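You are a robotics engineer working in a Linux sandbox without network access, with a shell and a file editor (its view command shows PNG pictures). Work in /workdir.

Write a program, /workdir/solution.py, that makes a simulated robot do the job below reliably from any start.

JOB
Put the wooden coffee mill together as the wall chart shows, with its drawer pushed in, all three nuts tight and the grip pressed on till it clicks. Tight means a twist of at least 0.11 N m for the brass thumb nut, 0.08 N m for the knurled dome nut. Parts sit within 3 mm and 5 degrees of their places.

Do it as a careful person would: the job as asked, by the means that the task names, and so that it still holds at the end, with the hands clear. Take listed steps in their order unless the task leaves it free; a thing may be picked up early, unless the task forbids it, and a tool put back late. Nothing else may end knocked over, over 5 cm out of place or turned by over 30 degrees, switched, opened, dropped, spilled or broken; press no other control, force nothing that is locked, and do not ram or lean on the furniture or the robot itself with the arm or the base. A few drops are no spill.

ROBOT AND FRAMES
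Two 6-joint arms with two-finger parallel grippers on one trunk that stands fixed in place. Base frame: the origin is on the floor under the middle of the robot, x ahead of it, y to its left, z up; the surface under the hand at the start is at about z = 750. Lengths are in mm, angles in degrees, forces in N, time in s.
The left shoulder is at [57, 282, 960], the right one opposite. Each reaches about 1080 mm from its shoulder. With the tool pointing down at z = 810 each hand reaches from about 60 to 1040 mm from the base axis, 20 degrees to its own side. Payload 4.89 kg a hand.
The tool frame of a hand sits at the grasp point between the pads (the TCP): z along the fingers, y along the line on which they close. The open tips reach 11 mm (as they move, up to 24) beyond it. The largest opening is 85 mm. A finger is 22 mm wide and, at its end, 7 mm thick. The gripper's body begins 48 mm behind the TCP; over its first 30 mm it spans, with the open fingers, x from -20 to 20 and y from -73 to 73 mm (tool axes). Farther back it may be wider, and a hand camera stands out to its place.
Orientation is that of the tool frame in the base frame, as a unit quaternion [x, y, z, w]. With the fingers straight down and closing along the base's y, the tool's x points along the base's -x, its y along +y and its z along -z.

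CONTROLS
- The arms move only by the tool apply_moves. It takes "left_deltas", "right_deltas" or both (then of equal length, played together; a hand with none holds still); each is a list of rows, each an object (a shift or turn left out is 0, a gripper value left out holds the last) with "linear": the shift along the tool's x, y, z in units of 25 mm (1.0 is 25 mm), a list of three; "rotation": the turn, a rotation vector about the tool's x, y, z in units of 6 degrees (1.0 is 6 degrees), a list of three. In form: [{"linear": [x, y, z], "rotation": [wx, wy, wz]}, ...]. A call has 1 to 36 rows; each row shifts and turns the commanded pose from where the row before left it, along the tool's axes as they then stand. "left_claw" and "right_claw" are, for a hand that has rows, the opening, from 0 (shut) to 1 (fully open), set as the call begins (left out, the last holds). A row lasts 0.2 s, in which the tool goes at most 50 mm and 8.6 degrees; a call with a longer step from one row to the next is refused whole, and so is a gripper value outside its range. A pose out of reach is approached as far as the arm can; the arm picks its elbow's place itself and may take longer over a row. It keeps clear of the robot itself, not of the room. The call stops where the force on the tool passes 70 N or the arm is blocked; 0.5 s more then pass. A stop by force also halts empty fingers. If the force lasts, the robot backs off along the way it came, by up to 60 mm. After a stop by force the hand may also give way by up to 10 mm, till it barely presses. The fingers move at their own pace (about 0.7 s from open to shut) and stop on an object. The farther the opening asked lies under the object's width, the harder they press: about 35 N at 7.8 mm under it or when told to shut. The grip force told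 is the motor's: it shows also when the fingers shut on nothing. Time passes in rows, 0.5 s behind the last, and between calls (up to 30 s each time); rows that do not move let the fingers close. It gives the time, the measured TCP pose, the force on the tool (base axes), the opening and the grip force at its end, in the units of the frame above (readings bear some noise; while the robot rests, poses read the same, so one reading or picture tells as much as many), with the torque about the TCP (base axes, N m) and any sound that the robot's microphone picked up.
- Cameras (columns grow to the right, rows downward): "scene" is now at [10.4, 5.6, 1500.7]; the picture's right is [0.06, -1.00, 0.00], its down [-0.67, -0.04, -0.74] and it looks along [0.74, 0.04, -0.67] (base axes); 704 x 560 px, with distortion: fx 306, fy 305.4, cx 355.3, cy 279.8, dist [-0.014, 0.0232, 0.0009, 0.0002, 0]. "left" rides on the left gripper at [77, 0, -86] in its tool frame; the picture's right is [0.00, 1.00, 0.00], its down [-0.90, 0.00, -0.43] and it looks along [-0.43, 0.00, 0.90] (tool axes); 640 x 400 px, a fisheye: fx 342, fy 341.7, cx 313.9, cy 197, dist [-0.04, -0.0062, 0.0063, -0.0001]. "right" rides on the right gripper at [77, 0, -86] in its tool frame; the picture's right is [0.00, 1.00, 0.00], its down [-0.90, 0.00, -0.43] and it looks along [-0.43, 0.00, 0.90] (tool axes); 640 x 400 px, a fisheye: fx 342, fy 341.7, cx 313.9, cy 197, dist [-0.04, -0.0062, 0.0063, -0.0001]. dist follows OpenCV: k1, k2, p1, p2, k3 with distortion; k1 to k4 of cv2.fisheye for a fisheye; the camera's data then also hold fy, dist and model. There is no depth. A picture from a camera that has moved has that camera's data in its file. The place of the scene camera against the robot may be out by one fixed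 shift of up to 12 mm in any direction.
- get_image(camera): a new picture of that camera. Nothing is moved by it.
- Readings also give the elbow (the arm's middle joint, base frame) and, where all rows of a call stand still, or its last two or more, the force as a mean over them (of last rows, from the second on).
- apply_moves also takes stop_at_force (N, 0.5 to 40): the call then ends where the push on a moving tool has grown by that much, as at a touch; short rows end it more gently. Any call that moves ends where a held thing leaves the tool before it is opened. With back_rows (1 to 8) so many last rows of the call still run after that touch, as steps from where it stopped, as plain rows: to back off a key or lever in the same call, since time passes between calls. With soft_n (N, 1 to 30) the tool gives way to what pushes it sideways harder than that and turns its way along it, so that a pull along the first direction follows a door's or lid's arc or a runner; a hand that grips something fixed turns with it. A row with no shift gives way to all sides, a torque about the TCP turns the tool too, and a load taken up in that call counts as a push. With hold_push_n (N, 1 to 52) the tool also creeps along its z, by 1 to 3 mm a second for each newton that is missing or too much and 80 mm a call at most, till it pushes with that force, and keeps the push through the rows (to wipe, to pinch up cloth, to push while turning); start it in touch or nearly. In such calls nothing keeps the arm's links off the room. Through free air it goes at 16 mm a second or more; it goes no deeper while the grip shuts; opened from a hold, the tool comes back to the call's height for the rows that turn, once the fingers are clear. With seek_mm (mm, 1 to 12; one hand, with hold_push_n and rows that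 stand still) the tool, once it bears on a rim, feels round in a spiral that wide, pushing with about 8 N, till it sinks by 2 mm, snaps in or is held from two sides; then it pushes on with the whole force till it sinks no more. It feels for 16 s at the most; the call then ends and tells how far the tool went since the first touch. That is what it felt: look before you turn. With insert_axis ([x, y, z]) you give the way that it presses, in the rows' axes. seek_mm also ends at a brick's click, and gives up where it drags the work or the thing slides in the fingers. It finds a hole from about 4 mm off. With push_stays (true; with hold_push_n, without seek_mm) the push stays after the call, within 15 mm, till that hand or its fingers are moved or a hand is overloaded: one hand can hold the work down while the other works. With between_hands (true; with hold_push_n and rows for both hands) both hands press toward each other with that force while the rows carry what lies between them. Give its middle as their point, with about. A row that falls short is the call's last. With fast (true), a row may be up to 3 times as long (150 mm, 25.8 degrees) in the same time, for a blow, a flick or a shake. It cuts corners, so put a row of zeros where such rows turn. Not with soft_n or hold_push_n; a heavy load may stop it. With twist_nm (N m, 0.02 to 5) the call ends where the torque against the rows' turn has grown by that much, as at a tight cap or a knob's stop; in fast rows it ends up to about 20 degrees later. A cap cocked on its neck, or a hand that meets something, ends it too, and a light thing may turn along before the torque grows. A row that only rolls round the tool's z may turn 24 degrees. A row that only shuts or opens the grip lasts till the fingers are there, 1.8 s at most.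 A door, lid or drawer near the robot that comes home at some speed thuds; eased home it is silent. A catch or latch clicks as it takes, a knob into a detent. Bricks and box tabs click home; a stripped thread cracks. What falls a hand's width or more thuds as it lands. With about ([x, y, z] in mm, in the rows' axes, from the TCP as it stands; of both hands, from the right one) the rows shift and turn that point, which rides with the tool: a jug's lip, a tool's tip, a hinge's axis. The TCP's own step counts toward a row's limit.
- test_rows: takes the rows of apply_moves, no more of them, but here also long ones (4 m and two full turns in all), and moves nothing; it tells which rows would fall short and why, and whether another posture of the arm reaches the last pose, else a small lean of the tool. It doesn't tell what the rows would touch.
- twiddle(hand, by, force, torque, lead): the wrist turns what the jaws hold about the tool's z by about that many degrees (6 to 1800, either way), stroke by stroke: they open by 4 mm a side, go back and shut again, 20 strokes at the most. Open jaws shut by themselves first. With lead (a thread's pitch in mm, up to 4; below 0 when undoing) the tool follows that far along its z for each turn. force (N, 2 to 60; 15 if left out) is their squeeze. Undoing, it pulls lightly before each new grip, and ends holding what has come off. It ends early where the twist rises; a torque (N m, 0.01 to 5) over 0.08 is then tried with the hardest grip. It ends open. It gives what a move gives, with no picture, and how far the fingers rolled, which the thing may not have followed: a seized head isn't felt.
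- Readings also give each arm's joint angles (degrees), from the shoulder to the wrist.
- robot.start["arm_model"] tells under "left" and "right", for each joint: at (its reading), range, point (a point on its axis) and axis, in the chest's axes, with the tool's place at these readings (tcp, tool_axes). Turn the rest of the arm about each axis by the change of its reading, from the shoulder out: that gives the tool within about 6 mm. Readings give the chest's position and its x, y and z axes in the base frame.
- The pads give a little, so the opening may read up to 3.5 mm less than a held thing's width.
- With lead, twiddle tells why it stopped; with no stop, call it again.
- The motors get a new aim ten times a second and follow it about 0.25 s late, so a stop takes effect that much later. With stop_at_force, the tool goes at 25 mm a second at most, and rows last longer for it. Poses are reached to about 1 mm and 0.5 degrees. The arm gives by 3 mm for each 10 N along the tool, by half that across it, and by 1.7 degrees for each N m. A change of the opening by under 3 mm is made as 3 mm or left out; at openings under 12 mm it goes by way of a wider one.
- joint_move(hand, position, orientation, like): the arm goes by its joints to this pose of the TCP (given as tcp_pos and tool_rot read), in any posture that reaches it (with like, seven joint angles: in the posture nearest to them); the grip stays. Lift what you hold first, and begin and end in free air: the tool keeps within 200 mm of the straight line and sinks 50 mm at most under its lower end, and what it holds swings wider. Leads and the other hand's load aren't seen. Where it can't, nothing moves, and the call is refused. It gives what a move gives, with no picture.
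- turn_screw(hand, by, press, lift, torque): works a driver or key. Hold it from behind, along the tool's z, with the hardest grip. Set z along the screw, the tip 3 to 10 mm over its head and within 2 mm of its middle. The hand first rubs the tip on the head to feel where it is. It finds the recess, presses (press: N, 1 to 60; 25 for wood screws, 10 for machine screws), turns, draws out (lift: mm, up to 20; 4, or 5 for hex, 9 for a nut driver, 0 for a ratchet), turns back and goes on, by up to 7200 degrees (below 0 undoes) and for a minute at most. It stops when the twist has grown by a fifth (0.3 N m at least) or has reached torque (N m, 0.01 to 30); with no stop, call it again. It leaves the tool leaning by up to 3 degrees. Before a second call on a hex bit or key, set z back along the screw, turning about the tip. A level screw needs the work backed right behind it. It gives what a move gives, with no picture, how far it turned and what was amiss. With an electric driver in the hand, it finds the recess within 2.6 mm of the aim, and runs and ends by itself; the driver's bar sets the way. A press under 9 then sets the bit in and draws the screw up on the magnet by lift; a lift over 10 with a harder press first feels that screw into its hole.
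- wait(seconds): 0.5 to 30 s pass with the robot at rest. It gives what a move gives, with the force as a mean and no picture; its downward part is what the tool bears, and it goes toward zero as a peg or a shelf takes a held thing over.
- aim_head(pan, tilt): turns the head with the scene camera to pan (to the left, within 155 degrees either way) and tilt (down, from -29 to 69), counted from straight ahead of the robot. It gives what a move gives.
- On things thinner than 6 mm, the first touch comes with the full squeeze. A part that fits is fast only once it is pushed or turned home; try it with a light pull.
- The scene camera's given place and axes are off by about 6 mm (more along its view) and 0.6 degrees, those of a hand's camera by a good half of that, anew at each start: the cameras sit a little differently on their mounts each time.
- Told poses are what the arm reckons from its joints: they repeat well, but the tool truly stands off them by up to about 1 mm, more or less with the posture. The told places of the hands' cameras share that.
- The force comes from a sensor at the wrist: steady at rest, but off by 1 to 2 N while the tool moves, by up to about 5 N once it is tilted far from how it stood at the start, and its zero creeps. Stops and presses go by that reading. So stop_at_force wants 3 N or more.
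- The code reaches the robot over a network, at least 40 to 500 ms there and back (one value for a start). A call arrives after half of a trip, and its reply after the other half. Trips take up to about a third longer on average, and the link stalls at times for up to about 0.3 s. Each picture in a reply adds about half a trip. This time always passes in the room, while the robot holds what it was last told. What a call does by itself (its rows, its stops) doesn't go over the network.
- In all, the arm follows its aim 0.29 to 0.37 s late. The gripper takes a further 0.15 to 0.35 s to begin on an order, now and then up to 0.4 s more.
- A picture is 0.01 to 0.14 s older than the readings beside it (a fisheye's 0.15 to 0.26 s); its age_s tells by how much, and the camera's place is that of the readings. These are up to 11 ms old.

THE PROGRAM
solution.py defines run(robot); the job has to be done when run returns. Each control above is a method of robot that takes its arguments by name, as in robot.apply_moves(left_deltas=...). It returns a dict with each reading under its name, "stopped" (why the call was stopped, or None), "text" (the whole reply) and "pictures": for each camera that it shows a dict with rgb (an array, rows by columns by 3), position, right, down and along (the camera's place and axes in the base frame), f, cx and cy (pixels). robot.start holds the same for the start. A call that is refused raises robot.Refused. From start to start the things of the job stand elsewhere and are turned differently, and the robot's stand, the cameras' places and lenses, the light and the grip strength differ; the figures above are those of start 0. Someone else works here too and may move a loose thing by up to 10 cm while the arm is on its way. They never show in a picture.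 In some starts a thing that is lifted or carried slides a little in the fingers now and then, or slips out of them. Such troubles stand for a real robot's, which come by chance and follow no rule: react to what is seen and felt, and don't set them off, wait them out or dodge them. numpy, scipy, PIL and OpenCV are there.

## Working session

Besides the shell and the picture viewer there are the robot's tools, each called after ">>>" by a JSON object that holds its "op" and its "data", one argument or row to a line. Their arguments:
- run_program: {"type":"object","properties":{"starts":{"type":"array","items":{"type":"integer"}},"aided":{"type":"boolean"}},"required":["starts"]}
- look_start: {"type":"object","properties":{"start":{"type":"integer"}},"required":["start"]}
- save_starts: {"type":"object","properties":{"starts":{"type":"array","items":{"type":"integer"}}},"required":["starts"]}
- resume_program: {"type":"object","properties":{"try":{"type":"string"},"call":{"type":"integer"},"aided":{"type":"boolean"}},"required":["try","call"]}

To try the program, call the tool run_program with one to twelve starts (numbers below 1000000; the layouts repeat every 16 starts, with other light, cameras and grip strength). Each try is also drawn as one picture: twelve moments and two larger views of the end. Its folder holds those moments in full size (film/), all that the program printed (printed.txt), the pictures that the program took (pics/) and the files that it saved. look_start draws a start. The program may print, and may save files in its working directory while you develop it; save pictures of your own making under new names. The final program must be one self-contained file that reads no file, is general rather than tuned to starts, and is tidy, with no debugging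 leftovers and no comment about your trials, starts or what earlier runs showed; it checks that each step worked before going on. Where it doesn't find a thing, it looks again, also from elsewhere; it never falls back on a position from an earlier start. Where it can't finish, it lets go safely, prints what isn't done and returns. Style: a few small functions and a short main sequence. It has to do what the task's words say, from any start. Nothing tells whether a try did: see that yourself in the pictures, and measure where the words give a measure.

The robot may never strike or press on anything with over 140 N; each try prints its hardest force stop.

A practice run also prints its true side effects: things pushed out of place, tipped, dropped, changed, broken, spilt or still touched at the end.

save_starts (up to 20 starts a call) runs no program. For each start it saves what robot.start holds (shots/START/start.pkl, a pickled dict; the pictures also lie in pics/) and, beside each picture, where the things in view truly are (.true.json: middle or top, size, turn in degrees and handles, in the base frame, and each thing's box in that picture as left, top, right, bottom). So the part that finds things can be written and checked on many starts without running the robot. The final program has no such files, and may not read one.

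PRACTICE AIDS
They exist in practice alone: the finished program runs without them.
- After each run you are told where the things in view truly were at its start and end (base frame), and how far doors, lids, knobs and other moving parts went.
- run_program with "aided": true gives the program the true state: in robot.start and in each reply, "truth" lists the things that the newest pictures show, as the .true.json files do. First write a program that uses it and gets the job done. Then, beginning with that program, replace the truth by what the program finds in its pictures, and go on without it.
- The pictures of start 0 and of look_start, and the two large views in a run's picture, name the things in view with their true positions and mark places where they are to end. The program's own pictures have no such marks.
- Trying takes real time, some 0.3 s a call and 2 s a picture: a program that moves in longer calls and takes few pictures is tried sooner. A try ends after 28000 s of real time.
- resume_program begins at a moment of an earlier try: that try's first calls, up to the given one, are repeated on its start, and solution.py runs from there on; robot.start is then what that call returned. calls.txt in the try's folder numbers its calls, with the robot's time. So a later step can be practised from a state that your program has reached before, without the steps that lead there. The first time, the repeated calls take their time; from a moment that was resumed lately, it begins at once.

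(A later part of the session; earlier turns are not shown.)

```bash
cd /workdir; ls; ls dev runs; wc -l dev/*.py; cat dev/p1_geometry.py
```

```text
dev
lay.py
pics
runs
shots
solution.py
start0
dev:
base.py
cal0.py
cal1.py
e1.py
e10.py
e11.py
e12.py
e13.py
e2.py
e3.py
e4.py
e5.py
e6.py
e7.py
e8.py
e9.py
fing0.py
fing1.py
fing2.py
geo0.py
m0.py
m1.py
m2.py
m3.py
meas.py
mont.py
mount11.pkl
p1_geometry.py
p2_vision.py
p3_parts.py
p4_hand.py
x_exp.py
x_tools.py

runs:
002_start1
003_start0
004_start11
005_start11
006_start11
007_start11
008_start11
009_start11
010_start11
011_start11
012_start11
013_start11
014_start11
015_start11
016_start11
   40 dev/base.py
   21 dev/cal0.py
   39 dev/cal1.py
   11 dev/e1.py
   43 dev/e10.py
   12 dev/e11.py
   16 dev/e12.py
   17 dev/e13.py
   25 dev/e2.py
   60 dev/e3.py
   29 dev/e4.py
   54 dev/e5.py
   19 dev/e6.py
   21 dev/e7.py
   34 dev/e8.py
   17 dev/e9.py
   17 dev/fing0.py
   35 dev/fing1.py
   16 dev/fing2.py
   39 dev/geo0.py
   19 dev/m0.py
   10 dev/m1.py
   27 dev/m2.py
   23 dev/m3.py
   21 dev/meas.py
   14 dev/mont.py
  145 dev/p1_geometry.py
  121 dev/p2_vision.py
   27 dev/p3_parts.py
  104 dev/p4_hand.py
   59 dev/x_exp.py
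   37 dev/x_tools.py
 1172 total
import cv2
import numpy as np
from scipy.spatial.transform import Rotation

# ---------------------------------------------------------------- poses (4 x 4, mm and degrees)

X, Y, Z = np.eye(3)


def shift(x=0., y=0., z=0.):
    T = np.eye(4)
    T[:3, 3] = x, y, z
    return T


def turn(x=0., y=0., z=0.):
    T = np.eye(4)
    T[:3, :3] = Rotation.from_rotvec([x, y, z], degrees=True).as_matrix()
    return T


def carry(T, points):
    return np.asarray(points, float) @ T[:3, :3].T + T[:3, 3]


def rotvec(T):
    return Rotation.from_matrix(T[:3, :3]).as_rotvec(degrees=True)


def heading(v):
    return np.degrees(np.arctan2(v[1], v[0]))


def lean(T):
    return np.degrees(np.arccos(np.clip(T[2, 2], -1, 1)))


def wrap(angle, period=360):
    return (angle + period / 2) % period - period / 2


def unit(v):
    return v / (np.linalg.norm(v, axis=-1, keepdims=True) + 1e-9)


inv, norm = np.linalg.inv, np.linalg.norm

# ---------------------------------------------------------------- solids


def line(a, b, step):
    """Points on a straight edge, each with its direction."""
    a, b = np.asarray(a, float), np.asarray(b, float)
    n = max(1, int(norm(b - a) / step))
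    return np.hstack([a + np.outer((np.arange(n) + .5) / n, b - a), np.tile(unit(b - a), (n, 1))])


def circle(x, y, z, r, step):
    a = np.linspace(0, 2 * np.pi, max(10, int(2 * np.pi * r / step)), endpoint=False)
    c, s = np.cos(a), np.sin(a)
    return np.column_stack([x + r * c, y + r * s, z + 0 * a, -s, c, 0 * a])


class Box:
    """A block between two corners, with upright bores (x, y, radius)."""

    def __init__(self, lo, hi, bores=(), place=np.eye(4)):
        self.lo, self.hi, self.bores, self.place = np.minimum(lo, hi), np.maximum(lo, hi), bores, place
        self.hull = carry(place, [[x, y, z] for x in (lo[0], hi[0]) for y in (lo[1], hi[1]) for z in (lo[2], hi[2])])
        self.back = inv(place)

    def holds(self, P):
        inside = ((P > self.lo + .1) & (P < self.hi - .1)).all(-1)
        for x, y, r in self.bores:
            inside &= np.hypot(P[..., 0] - x, P[..., 1] - y) > r + .1
        return inside

    def edges(self, eye, step):
        corners = carry(self.back, self.hull)
        found = [line(corners[i], corners[i + d], step) for d in (1, 2, 4) for i in range(8) if not i & d]
        return np.vstack(found + [circle(x, y, self.hi[2], r, step / 2) for x, y, r in self.bores])


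class Lathe:
    """A closed outline of (radius, height) corners, turned about the z axis."""

    def __init__(self, outline, place=np.eye(4)):
        self.outline, self.place, self.back = np.array(outline, float), place, inv(place)
        self.hull = carry(place, np.vstack([circle(0, 0, z, r, r / 4)[:, :3] for r, z in outline if r]))
        self.low = self.outline[:, 1].min() - 1
        cells = np.round((self.outline - [0, self.low]) * 10).astype(np.int32)
        section = cv2.fillPoly(np.zeros(cells.max(0)[::-1] + 10, np.uint8), [cells], 1)
        self.section = cv2.erode(section, np.ones((5, 5), np.uint8)).astype(bool)

    def holds(self, P):
        rows, columns = self.section.shape
        return self.section[np.clip((P[..., 2] - self.low) * 10 + .5, 0, rows - 1).astype(int),
                            np.minimum(np.hypot(P[..., 0], P[..., 1]) * 10 + .5, columns - 1).astype(int)]

    def edges(self, eye, step):
        found = [circle(0, 0, z, r, step) for r, z in self.outline if r]
        for (r0, z0), (r1, z1) in zip(self.outline, self.outline[1:]):
            if z1 > z0 + 1 and r0 and r1:
                graze = (r0 + (r1 - r0) / (z1 - z0) * (eye[2] - z0)) / (np.hypot(eye[0], eye[1]) + 1e-9)
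                for a in np.arctan2(eye[1], eye[0]) + np.arccos(np.clip(graze, -1, 1)) * np.array([-1, 1]):
                    c, s = np.cos(a), np.sin(a)
                    found += [line([r0 * c, r0 * s, z0], [r1 * c, r1 * s, z1], step * .7)] * int(abs(graze) < 1)
        return np.vstack(found)


def tube(r, z0, z1, bore=0., place=np.eye(4)):
    return Lathe([(bore, z0), (r, z0), (r, z1), (bore, z1)], place)


class Shape:
    def __init__(self, *pieces):
        self.pieces = pieces
        self.hull = np.vstack([p.hull for p in pieces])
        self.middle = (self.hull.min(0) + self.hull.max(0)) / 2
        self.radius = norm(self.hull - self.middle, axis=1).max()

    def hides(self, points, eye):
        """Which of the points cannot be seen from the eye (both in the shape's frame)."""
        way = unit(eye - points)
        near = ((self.middle - points) * way).sum(1)
        chord = self.radius ** 2 + near ** 2 - ((self.middle - points) ** 2).sum(1)
        maybe = (chord > 0) & (near + self.radius > 0)
        start = np.maximum(near[maybe] - np.sqrt(chord[maybe]), 0)
        end = np.minimum(near[maybe] + np.sqrt(chord[maybe]), norm(eye - points[maybe], axis=1))
        t = start[:, None] + np.outer(end - start, np.linspace(0, 1, 20 + int(self.radius * .6)) ** 1.6)
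        probes = points[maybe, None] + t[..., None] * way[maybe, None]
        hidden = np.zeros(len(points), bool)
        hidden[maybe] = np.any([p.holds(carry(p.back, probes)).any(1) for p in self.pieces], 0)
        return hidden

    def edges(self, T, eye, others=(), step=None):
        """The edge points (own frame) and their directions that show from the eye, past other (shape, pose)s."""
        own_eye, found = carry(inv(T), eye), []
        for p in self.pieces:
            e = p.edges(carry(p.back, own_eye), step or 1.2 + self.radius / 25)
            found.append(np.hstack([carry(p.place, e[:, :3]), e[:, 3:] @ p.place[:3, :3].T]))
        e = np.vstack(found)
        for shape, pose in ((self, T), *others):
            e = e[~shape.hides(carry(inv(pose) @ T, e[:, :3]), carry(inv(pose), eye))]
        return e[:, :3], e[:, 3:]
```

```bash
cd /workdir; cat dev/p2_vision.py dev/p3_parts.py
```

```text
# ---------------------------------------------------------------- pictures


class View:
    """A hand camera's picture, with the camera's pose and what stands in its way."""

    def __init__(self, picture, pose, white, blockers=()):
        self.pose, self.eye, self.blockers = pose, pose[:3, 3], list(blockers)
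        self.focal, self.centre = np.array([picture['f'], picture['fy']]), np.array([picture['cx'], picture['cy']])
        self.dist = np.r_[picture['dist'][::-1], 1]
        self.colour = cv2.GaussianBlur(picture['rgb'].astype(np.float32), (0, 0), .8) / white.astype(np.float32)
        self.tone = np.sqrt(self.colour + .04)
        self.size = np.array(self.colour.shape[1::-1])
        gx, gy = (cv2.Sobel(self.tone, -1, *d, scale=1 / 8) for d in ((1, 0), (0, 1)))
        self.noise = max(np.percentile(np.hypot(norm(gx, axis=2), norm(gy, axis=2)), 25), .0015)
        across = [norm(gx * np.cos(a) + gy * np.sin(a), axis=2) for a in np.arange(12) * np.pi / 12]
        self.edginess = [self.strength(across[k] - 1.2 * across[k - 6]).astype(np.float32) for k in range(12)]
        self.spread = {}

    def strength(self, gradient):
        return np.clip((gradient - self.noise) / (.012 + 2 * self.noise), 0, 1)

    def project(self, points):
        q = (points - self.eye) @ self.pose[:3, :3]
        r = np.hypot(q[..., 0], q[..., 1]) + 1e-9
        angle = np.arctan2(r, q[..., 2])
        return self.centre + self.focal * q[..., :2] * (angle * np.polyval(self.dist, angle ** 2) / r)[..., None]

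    def shows(self, uv, margin=4):
        return (uv > margin).all(-1) & (uv < self.size - margin).all(-1) & (norm(uv - self.centre, axis=-1) < 335)

    def read(self, image, uv):
        flat = uv.reshape(len(uv), -1, 2).astype(np.float32)
        return cv2.remap(image, flat, None, cv2.INTER_LINEAR, borderMode=cv2.BORDER_REPLICATE).reshape(*uv.shape[:-1], -1)

    def outline(self, shape, T, others=(), step=None):
        """Edge points of a shape that should show: own coordinates, pixels and normals in the picture."""
        points, ways = shape.edges(T, self.eye, (*self.blockers, *others), step)
        uv = self.project(carry(T, points))
        normals = unit(self.project(carry(T, points + .1 * ways)) - uv)[:, ::-1] * [1, -1]
        keep = self.shows(uv)
        return points[keep], uv[keep], normals[keep]

    def support(self, uv, normals, slack):
        """Mean edge strength under outlines (..., n, 2), each point allowed to be off by slack pixels."""
        if slack not in self.spread:
            kernel = cv2.getStructuringElement(cv2.MORPH_ELLIPSE, (2 * slack + 1,) * 2)
            self.spread[slack] = np.stack([cv2.GaussianBlur(cv2.dilate(e, kernel), (0, 0), .3 + slack / 2)
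                                           for e in self.edginess])
        way = np.round(np.arctan2(normals[..., 1], normals[..., 0]) * 12 / np.pi).astype(int) % 12
        u, v = np.moveaxis(np.clip(uv + .5, 0, self.size - 1).astype(int), -1, 0)
        return self.spread[slack][way, v, u].mean(-1)

    def snap(self, uv, normals, reach):
        """How far along its normal each point has to go to lie on an edge, and how clear that edge is."""
        offsets = np.arange(-reach - .75, reach + .8, .25)
        across = uv[:, None] + offsets[:, None] * normals[:, None]
        tone = sum(self.read(self.tone, across + k * normals[:, None, ::-1] * [1, -1]) for k in (-1, 0, 1)) / 3
        slope, offsets = norm(tone[:, 4:] - tone[:, :-4], axis=2), offsets[2:-2]
        peak = (slope[:, 1:-1] >= slope[:, :-2]) & (slope[:, 1:-1] >= slope[:, 2:])
        merit = peak * np.sqrt(slope[:, 1:-1]) * np.exp(-.7 * (offsets[1:-1] / reach) ** 2)
        rows, best = np.arange(len(uv)), merit.argmax(1)
        return offsets[best + 1], self.strength(slope[rows, best + 1]) * peak[rows, best]


def nudge(T, q, frame):
    """The pose T after a shift q[:3] and a turn q[3:] in the given frame."""
    return frame @ shift(*q[:3]) @ turn(*q[3:]) @ inv(frame) @ T


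def fit(shape, T, views, give, axes=np.eye(4), pivot=None, others=(), expected=None, reaches=(5, 3, 2, 1.5)):
    """Pulls a pose onto the edges in the views; returns it and the share of its edges that were seen.

    give: how far the pose may differ from the expected one, along and about the axes (0 holds it)."""
    expected, give = T if expected is None else expected, np.array(give, float)
    frame = axes.copy()
    frame[:3, 3] = carry(expected, shape.middle if pivot is None else pivot)
    off = inv(frame) @ T @ inv(expected) @ frame
    q, free = np.r_[off[:3, 3], rotvec(off)], np.flatnonzero(give)
    for reach in reaches:
        seen = [(view, *view.outline(shape, nudge(expected, q, frame), others)) for view in views]
        seen = [(view, points, uv, normals, *view.snap(uv, normals, reach)) for view, points, uv, normals in seen
                if len(points) > 5]
        if not seen:
            return T, 0.

        def misses(q):
            pose = nudge(expected, q, frame)
            return np.concatenate([((view.project(carry(pose, points)) - uv) * normals).sum(1) - gone
                                   for view, points, uv, normals, gone, _ in seen])

        clear = np.concatenate([s[5] for s in seen])
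        miss = misses(q)
        slopes = np.column_stack([(misses(q + .01 * np.eye(6)[k]) - miss) / .01 * give[k] for k in free])
        step = np.zeros(len(free))
        for scale in (1, .5, .3, .3, .3):
            weight = clear / (1 + ((miss + slopes @ step) / (scale * reach)) ** 2) ** 2 * min(1, 150 / len(clear))
            step = -np.linalg.solve(slopes.T * weight @ slopes + np.eye(len(free)),
                                    slopes.T * weight @ miss + q[free] / give[free])
        q[free] += step * give[free]
    return nudge(expected, q, frame), float(np.mean(clear * np.exp(-((miss + slopes @ step) / 1.2) ** 2)))


def grid(*axes):
    return np.stack(np.meshgrid(*axes, indexing='ij'), -1).reshape(-1, len(axes))


def span(half, step):
    return np.arange(-int(half / step), int(half / step) + 1) * step


def best_shift(shape, T, views, shifts, slack, others=()):
    """The best supported among shifted copies of a pose, and its support."""
    total, count = np.zeros(len(shifts)), 0
    for view in views:
        points, _, normals = view.outline(shape, T, others, 1.5 + shape.radius / 12)
        if len(points) > 5:
            total += view.support(view.project(carry(T, points) + shifts[:, None]), normals, slack) * len(points)
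            count += len(points)
    return shift(*shifts[total.argmax()]) @ T, total.max() / max(count, 1)

# ---------------------------------------------------------------- the mill and its parts (origin: middle of the underside)

TABLE, TRAY, RIM = 750., 754., 762.
POST = 49.

BODY = Shape(Box([-60, -60, 78], [60, 60, 85.5], [(0, 0, 21.7)]), Box([-60.5, -60.5, 2], [60.5, 60.5, 11]),
             Box([-55, 44.5, 11], [55, 55, 78]), Box([-55, -44.5, 11], [55, -55, 78]),
             Box([-55, -44.5, 48], [-44, 44.5, 78]), Box([44, -44.5, 11], [55, 44.5, 78]),
             tube(3, 85, 140, place=shift(y=POST)), tube(3, 85, 140, place=shift(y=-POST)))
DRAWER = Shape(Box([-8, -46.75, 0], [0, 46.75, 38.5]), Box([0, 37.5, 0], [92.5, 42.6, 34.5]),
               Box([0, -37.5, 0], [92.5, -42.6, 34.5]), Box([87.5, -37.5, 0], [92.5, 37.5, 34.5]),
               Box([0, -37.5, 0], [87.5, 37.5, 4]),
               Lathe([(0, 0), (3.5, 0), (3.5, 11), (7.5, 12), (7.5, 19), (0, 19)], shift(-8, 0, 19.3) @ turn(y=-90)))
SPINDLE = Shape(Lathe([(0, 0), (4, 0), (4, 13), (15.75, 13), (15.75, 15), (7.75, 37), (6, 37), (6, 79), (4, 79),
                       (4, 119), (0, 119)]))
RING = Shape(Lathe([(17, 0), (21, 0), (21, 12), (27, 12), (27, 21), (15, 21), (10.75, 14)]))
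HOPPER = Shape(Lathe([(28, 0), (30, 0), (30, 13), (39.75, 26.5), (39.75, 38), (37.5, 38), (37.5, 27.5), (23.75, 12.75),
                      (16.5, 12.75), (16.5, 10.5), (28, 10.5)]))
BRIDGE = Shape(Box([-59.5, -11, 0], [59.5, 11, 8], [(0, 0, 6.1), (POST, 0, 3.2), (-POST, 0, 3.2)]))
THUMB_NUT = Shape(Lathe([(3, 0), (7, 0), (7, 5), (10.3, 5), (10.3, 14), (3, 14)]))
SPACER = Shape(tube(8, 0, 12, 4.3))
WHEEL = Shape(tube(14.7, 0, 8.7, 4.1))
CRANK = Shape(tube(10, 0, 8.7, 4.1), Box([8, -5.75, 0], [62, 5.75, 8.25]), tube(8.75, 0, 8.7, place=shift(68)),
              tube(3.5, 8.7, 22, place=shift(68)))
DOME_NUT = Shape(Lathe([(0, 0), (10.7, 0), (10.7, 12.5), (9, 16), (6.5, 18.7), (3, 20), (0, 20)]))
GRIP = Shape(Lathe([(4, 0), (9, 0), (9, 10), (13.3, 17.3), (13.3, 26.8), (9.75, 30.5), (5, 33), (0, 33), (0, 14), (4, 14)]))
```

```bash
cd /workdir; cat dev/p4_hand.py dev/x_tools.py dev/x_exp.py
```

```text
# ---------------------------------------------------------------- the hands

DOWN = turn(y=180)
OPEN = 85.


def tool(yaw, tilt=0., roll=0.):
    """Fingers down, tilted towards the heading yaw; the camera rides on the other side."""
    return turn(z=yaw) @ turn(y=-tilt) @ turn(x=roll) @ DOWN


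def fingertip(gap):
    """How far the fingers reach beyond the TCP."""
    return np.sqrt(57 ** 2 - (gap / 2 - 5.7) ** 2) - 32.7


def gripper(gap):
    g, tip = gap / 2, fingertip(gap)
    finger = [([-11, g, tip - 40], [11, g + 7.5, tip]), ([-13, g + 5, tip - 50], [13, g + 14, tip - 18]),
              ([-20, g, tip - 62], [20, g + 34, tip - 38]), ([-20, 0, -100], [20, 62 + g / 4, tip - 60])]
    return Shape(*[Box(np.multiply(lo, [1, s, 1]), np.multiply(hi, [1, s, 1])) for lo, hi in finger[:3] for s in (-1, 1)],
                 Box([-20, -62 - g / 4, -100], [20, 62 + g / 4, -48]), Box([-38, -45, -200], [38, 45, -78]))


class PadEdges(Shape):
    """The edges of the open pads that the hand's own camera sees."""

    def __init__(self):
        self.middle, self.radius = np.zeros(3), 50
        ends = [((-11, 42.55, -24.5), (-11, 42.55, 9)), ((-9, 42.55, 11), (9, 42.55, 11)), ((11, 43.7, -24.5), (11, 43.7, 9)),
                ((11, 50.05, -24.5), (11, 50.05, 1)), ((11, 44.55, -26.5), (11, 48.55, -26.5))]
        self.lines = np.vstack([line(*np.multiply(pair, [1, s, 1]), 1.) for pair in ends for s in (-1, 1)])

    def edges(self, T, eye, others=(), step=None):
        return self.lines[:, :3], self.lines[:, 3:]


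def between(a, b, pace):
    """Poses from a to b, one for each row. The yaw never passes the back, where the wrist would run out."""
    ends = [np.r_[T[:3, 3], Rotation.from_matrix((T @ DOWN)[:3, :3]).as_euler('ZYX', degrees=True)] for T in (a, b)]
    way = ends[1] - ends[0]
    n = int(max(norm(way[:3]) / pace, norm(way[3:]) / min(7.5, pace))) + 1
    return [shift(*q[:3]) @ tool(q[3], -q[4], q[5]) for q in ends[0] + np.outer(np.arange(1, n + 1) / n, way)]


class Hand:
    def __init__(self, robot, side):
        self.robot, self.side, self.outward = robot, side, 1 if side == 'left' else -1
        self.note(robot.start)
        self.aim = self.pose
        self.calibrate(robot.start['pictures'][side])

    def note(self, reply):
        self.pose = shift(*reply[self.side + '_tcp_pos'])
        self.pose[:3, :3] = Rotation.from_quat(reply[self.side + '_tool_rot']).as_matrix()
        self.gap, self.force = reply[self.side + '_finger_gap'], np.array(reply[self.side + '_force'])
        return reply

    def calibrate(self, picture):
        """Finds how the camera really sits on the hand from where the open pads show."""
        told = shift(*picture['position'])
        told[:3, :3] = Rotation.from_matrix(np.column_stack([picture[k] for k in ('right', 'down', 'along')])).as_matrix()
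        told = inv(self.pose) @ told
        self.white = np.median(picture['rgb'][60:160, 200:440].reshape(-1, 3), 0)
        pads, views = PadEdges(), [View(picture, told, self.white)]
        T, _ = best_shift(pads, np.eye(4), views, grid(span(8, 1), span(8, 1), span(16, 1.5)) @ told[:3, :3].T, 2)
        T, _ = fit(pads, T, views, [4, 4, 6, .3, .3, .3], told, told[:3, 3], expected=np.eye(4))
        self.mount = inv(T) @ told

    def look(self):
        picture = self.robot.get_image(camera=self.side)['pictures'][self.side]
        return View(picture, self.pose @ self.mount, self.white, [(gripper(self.gap), self.pose)])

    def stretch(self, T):
        """How far the arm has to stretch for a pose, as a share of its length."""
        wrist = carry(T, [0, 0, -242]) - [60, 420 * self.outward, 960]
        return np.hypot(np.sqrt(max(wrist[0] ** 2 + wrist[1] ** 2 - 134 ** 2, 0)) - 100, wrist[2]) / 817

    def move(self, *goals, pace=45., gap=None, **options):
        """Goes through the poses; tells whether the hand got to the last one unhindered."""
        path = [self.aim]
        for goal in goals:
            path += between(path[-1], goal, pace)
        if gap is not None:
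            options[self.side + '_claw'] = float(np.clip(gap / OPEN, 0, 1))
        for first in range(0, len(path) - 1, 36):
            piece = path[first:first + 37]
            steps = [inv(a) @ b for a, b in zip(piece, piece[1:])]
            options[self.side + '_deltas'] = [{'linear': (s[:3, 3] / 25).tolist(), 'rotation': (rotvec(s) / 6).tolist()}
                                              for s in steps]
            self.reply = self.note(self.robot.apply_moves(**options))
            self.aim = min(piece, key=lambda T: norm((T - self.pose)[:3, 3])) if self.reply['stopped'] else piece[-1]
            short = (self.pose - self.aim)[:3, 3]
            if norm(short) > .7:
                self.aim = shift(*short) @ self.aim
            if norm(rotvec(inv(self.aim) @ self.pose)) > 1.5:
                self.aim = self.pose
            if self.reply['stopped'] or norm(short) > 8:
                return False
        return True

    def fingers(self, gap):
        self.move(self.aim, gap=gap)

# ---- development only
import pickle, os
np.set_printoptions(precision=2, suppress=True, linewidth=170)
class Spy:
    def __init__(s, robot, base=0):
        s.robot, s.start, s.n, s.last, s.pics = robot, robot.start, base, robot.start, []
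        s.Refused = robot.Refused
    def __getattr__(s, name):
        def call(**k):
            r = getattr(s.robot, name)(**k); s.n += 1; s.last = r
            if name != 'get_image' and (r.get('stopped') or name != 'apply_moves' or 'hold_push_n' in k):
                print('   #%d %s' % (s.n, name), {a: b for a, b in k.items() if 'deltas' not in a}, '|', extra(r['text']))
            elif 'sound' in r['text'].lower() or 'heard' in r['text'].lower(): print('   #%d' % s.n, extra(r['text']))
            return r
        return call
def extra(text):
    return ' / '.join(l for l in text.split('\n') if l.strip() and not l.startswith(('left_', 'right_', 'chest', 'head pan', 't:', 'left joints', 'right joints'))).replace('the force on the tool changed by as much as was asked; the commanded pose now lies on the row\'s line, as far along as the tool got', 'touch')[:600]
def P(T): return '%s %s' % (T[:3, 3].round(2), rotvec(T).round(2))
def say(tag, h): print('#%d t=%.0f' % (h.robot.n, h.robot.last.get('t', 0)), tag, h.side, h.pose[:3, 3], 'err', (h.pose - h.aim)[:3, 3], 'F', h.force, 'gap', h.gap)
def truth(robot, *names):
    for t in robot.last.get('truth', []):
        if any(n in t['name'] for n in names): print('      truth', t['name'], t['centre'], t['foot_top_z'], t['yaw'], t['tilt'])
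def overlay(v, items, name, scale=2):
    im = cv2.resize((255 * np.clip(v.colour[..., ::-1] * .8, 0, 1) ** .65).astype(np.uint8), None, fx=scale, fy=scale, interpolation=cv2.INTER_CUBIC)
    for k, (s, T) in enumerate(items):
        for q in v.outline(s, T, [(a, b) for a, b in items if b is not T])[1]:
            cv2.circle(im, tuple(((q + .5) * scale - .5).round().astype(int)), 1, [(255, 0, 255), (255, 255, 0), (0, 255, 0)][min(k, 2)], -1)
    cv2.imwrite(name + '.png', im)
def save_state(name, robot, hands, **more):
    pickle.dump(dict(n=robot.n, hands={h.side: {k: v for k, v in h.__dict__.items() if k not in ('robot', 'reply')} for h in hands}, **more), open(name + '.pkl', 'wb'))
    print('STATE', name, 'at call', robot.n)
def load_state(path, robot):
    d = pickle.load(open(path, 'rb')); robot = Spy(robot, d['n']); hands = []
    for side in ('left', 'right'):
        h = Hand.__new__(Hand); h.__dict__.update(d['hands'][side]); h.robot = robot; hands.append(h)
    return robot, hands[0], hands[1], d

def xtake(h, shape, T, width, depth, ori, name, give=(4, 4, 0, 0, 0, 0), at=(0, 0), high=930, extra_gap=14):
    gap = min(85, width + extra_gap)
    grasp = lambda T: shift(*carry(T, [*at, depth])) @ ori @ shift(z=-fingertip(width))
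    top = shape.hull[:, 2].max() - depth
    hover = shift(z=top + 25) @ grasp(T)
    up = lambda T: shift(z=max(0, high - T[2, 3])) @ T
    h.move(up(h.aim), up(hover), hover, gap=gap)
    v = h.look(); T, _ = best_shift(shape, T, [v], grid(span(10, 1), span(10, 1), [0]), 2); T, sc = fit(shape, T, [v], give); print(name, P(T), round(sc, 2)); truth(h.robot, name)
    overlay(v, [(shape, T)], name + '_a')
    h.move(shift(z=top + 6) @ grasp(T)); h.move(grasp(T), pace=5, stop_at_force=6); say('down', h)
    h.fingers(0); say('shut', h)
    held = inv(h.pose) @ T
    h.move(shift(z=20) @ h.aim, pace=10); h.move(shift(z=25) @ h.aim)
    return xheld(h, shape, held, name + '_b', name)

def xheld(h, shape, held, tag, name, v=None):
    v = v or h.look()
    T, sc = fit(shape, h.pose @ held, [v], [1, 1, 1, .5, 1.5, .5], axes=h.pose); print('   in hand', P(inv(h.pose @ held) @ T), round(sc, 2), 'at', T[:3, 3]); truth(h.robot, name)
    overlay(v, [(shape, T)], tag)
    return inv(h.pose) @ T

def xput(h, shape, held, mill, seat, entry, name, others=(), high=950, yaw=None, seek=True, push=12):
    """seat: pose in the mill frame; entry: height above the seat at which the part is still free."""
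    if yaw is not None:
        seat = seat @ turn(z=yaw - heading((mill @ seat @ inv(held))[:3, 1]) + 90)
    goal = lambda dz: shift(z=dz) @ mill @ seat @ inv(held)
    up = lambda T: shift(z=max(0, high - T[2, 3])) @ T
    h.move(up(h.aim), up(goal(entry + 12)), goal(entry + 12)); print('   stretch %.3f' % h.stretch(h.aim))
    v = h.look(); held = xheld(h, shape, held, name + '_c', name, v)
    mill, sc = fit(BODY, mill, [v], [2, 2, 0, 0, 0, 2], others=[(shape, h.pose @ held)] + [(s, mill @ T) for s, T in others]); print('   mill', P(mill), round(sc, 2)); truth(h.robot, 'body')
    overlay(v, [(shape, h.pose @ held), (BODY, mill)] + [(s, mill @ T) for s, T in others], name + '_c')
    h.move(goal(entry + 2), pace=10); say('over', h); print('   rel', P(inv(mill) @ h.pose @ held))
    for k in range(2):
        h.move(goal(-3), pace=4, stop_at_force=5); say('touch', h); rel = inv(mill) @ h.pose @ held; print('   rel', P(rel))
        if rel[2, 3] < seat[2, 3] + 2.5 or not seek: break
        h.move(h.aim, hold_push_n=push, seek_mm=3, insert_axis=(-h.aim[2, :3]).tolist()); say('seek', h); print('   rel', P(inv(mill) @ h.pose @ held))
    return mill, held

def xleave(h, gap, rise, items, name):
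    h.fingers(gap); h.move(shift(z=rise) @ h.aim, pace=15); v = h.look(); truth(h.robot, name, 'body'); overlay(v, items, name + '_d')

def resume(robot, path, n):
    robot, L, R, d = load_state(path, robot); robot.n = n
    for h in (L, R):
        h.note(robot.start); h.aim = h.pose
    return robot, L, R, d

def yaws(robot, h):
    h.look(); t = {a['name']: a for a in robot.last['truth']}
    g = lambda n: '%s %s z%s t%s' % (n.split()[-1], t[n]['yaw'], t[n]['foot_top_z'], t[n]['tilt']) if n in t else '-'
    rel = wrap(t['knurled dome nut']['yaw'] - t['mill spindle']['yaw']) if 'mill spindle' in t and 'knurled dome nut' in t else None
    print('      REL', rel, '|', ' | '.join(g(n) for n in ('knurled dome nut', 'mill spindle', 'white spacer', 'setting wheel', 'mill crank', 'coffee mill body')))

def roll(h, by, per=8., still=0, **k):
    n = int(abs(by) / per + .99)
    r = h.note(h.robot.robot.apply_moves(**{h.side + '_deltas': [{'rotation': [0, 0, 0]}] * still + [{'rotation': [0, 0, by / n / 6]}] * n}, **k)); h.aim = h.pose; h.robot.n += 1; h.robot.last = r
    print('   roll', by, k, 'yaw %.0f' % heading(-h.pose[:3, 0]), 'z %.1f' % h.pose[2, 3], 'F', h.force, 'T', r[h.side + '_ft_torque'], 'gap', h.gap, '|', extra(r['text'])[:150])
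    return r
```

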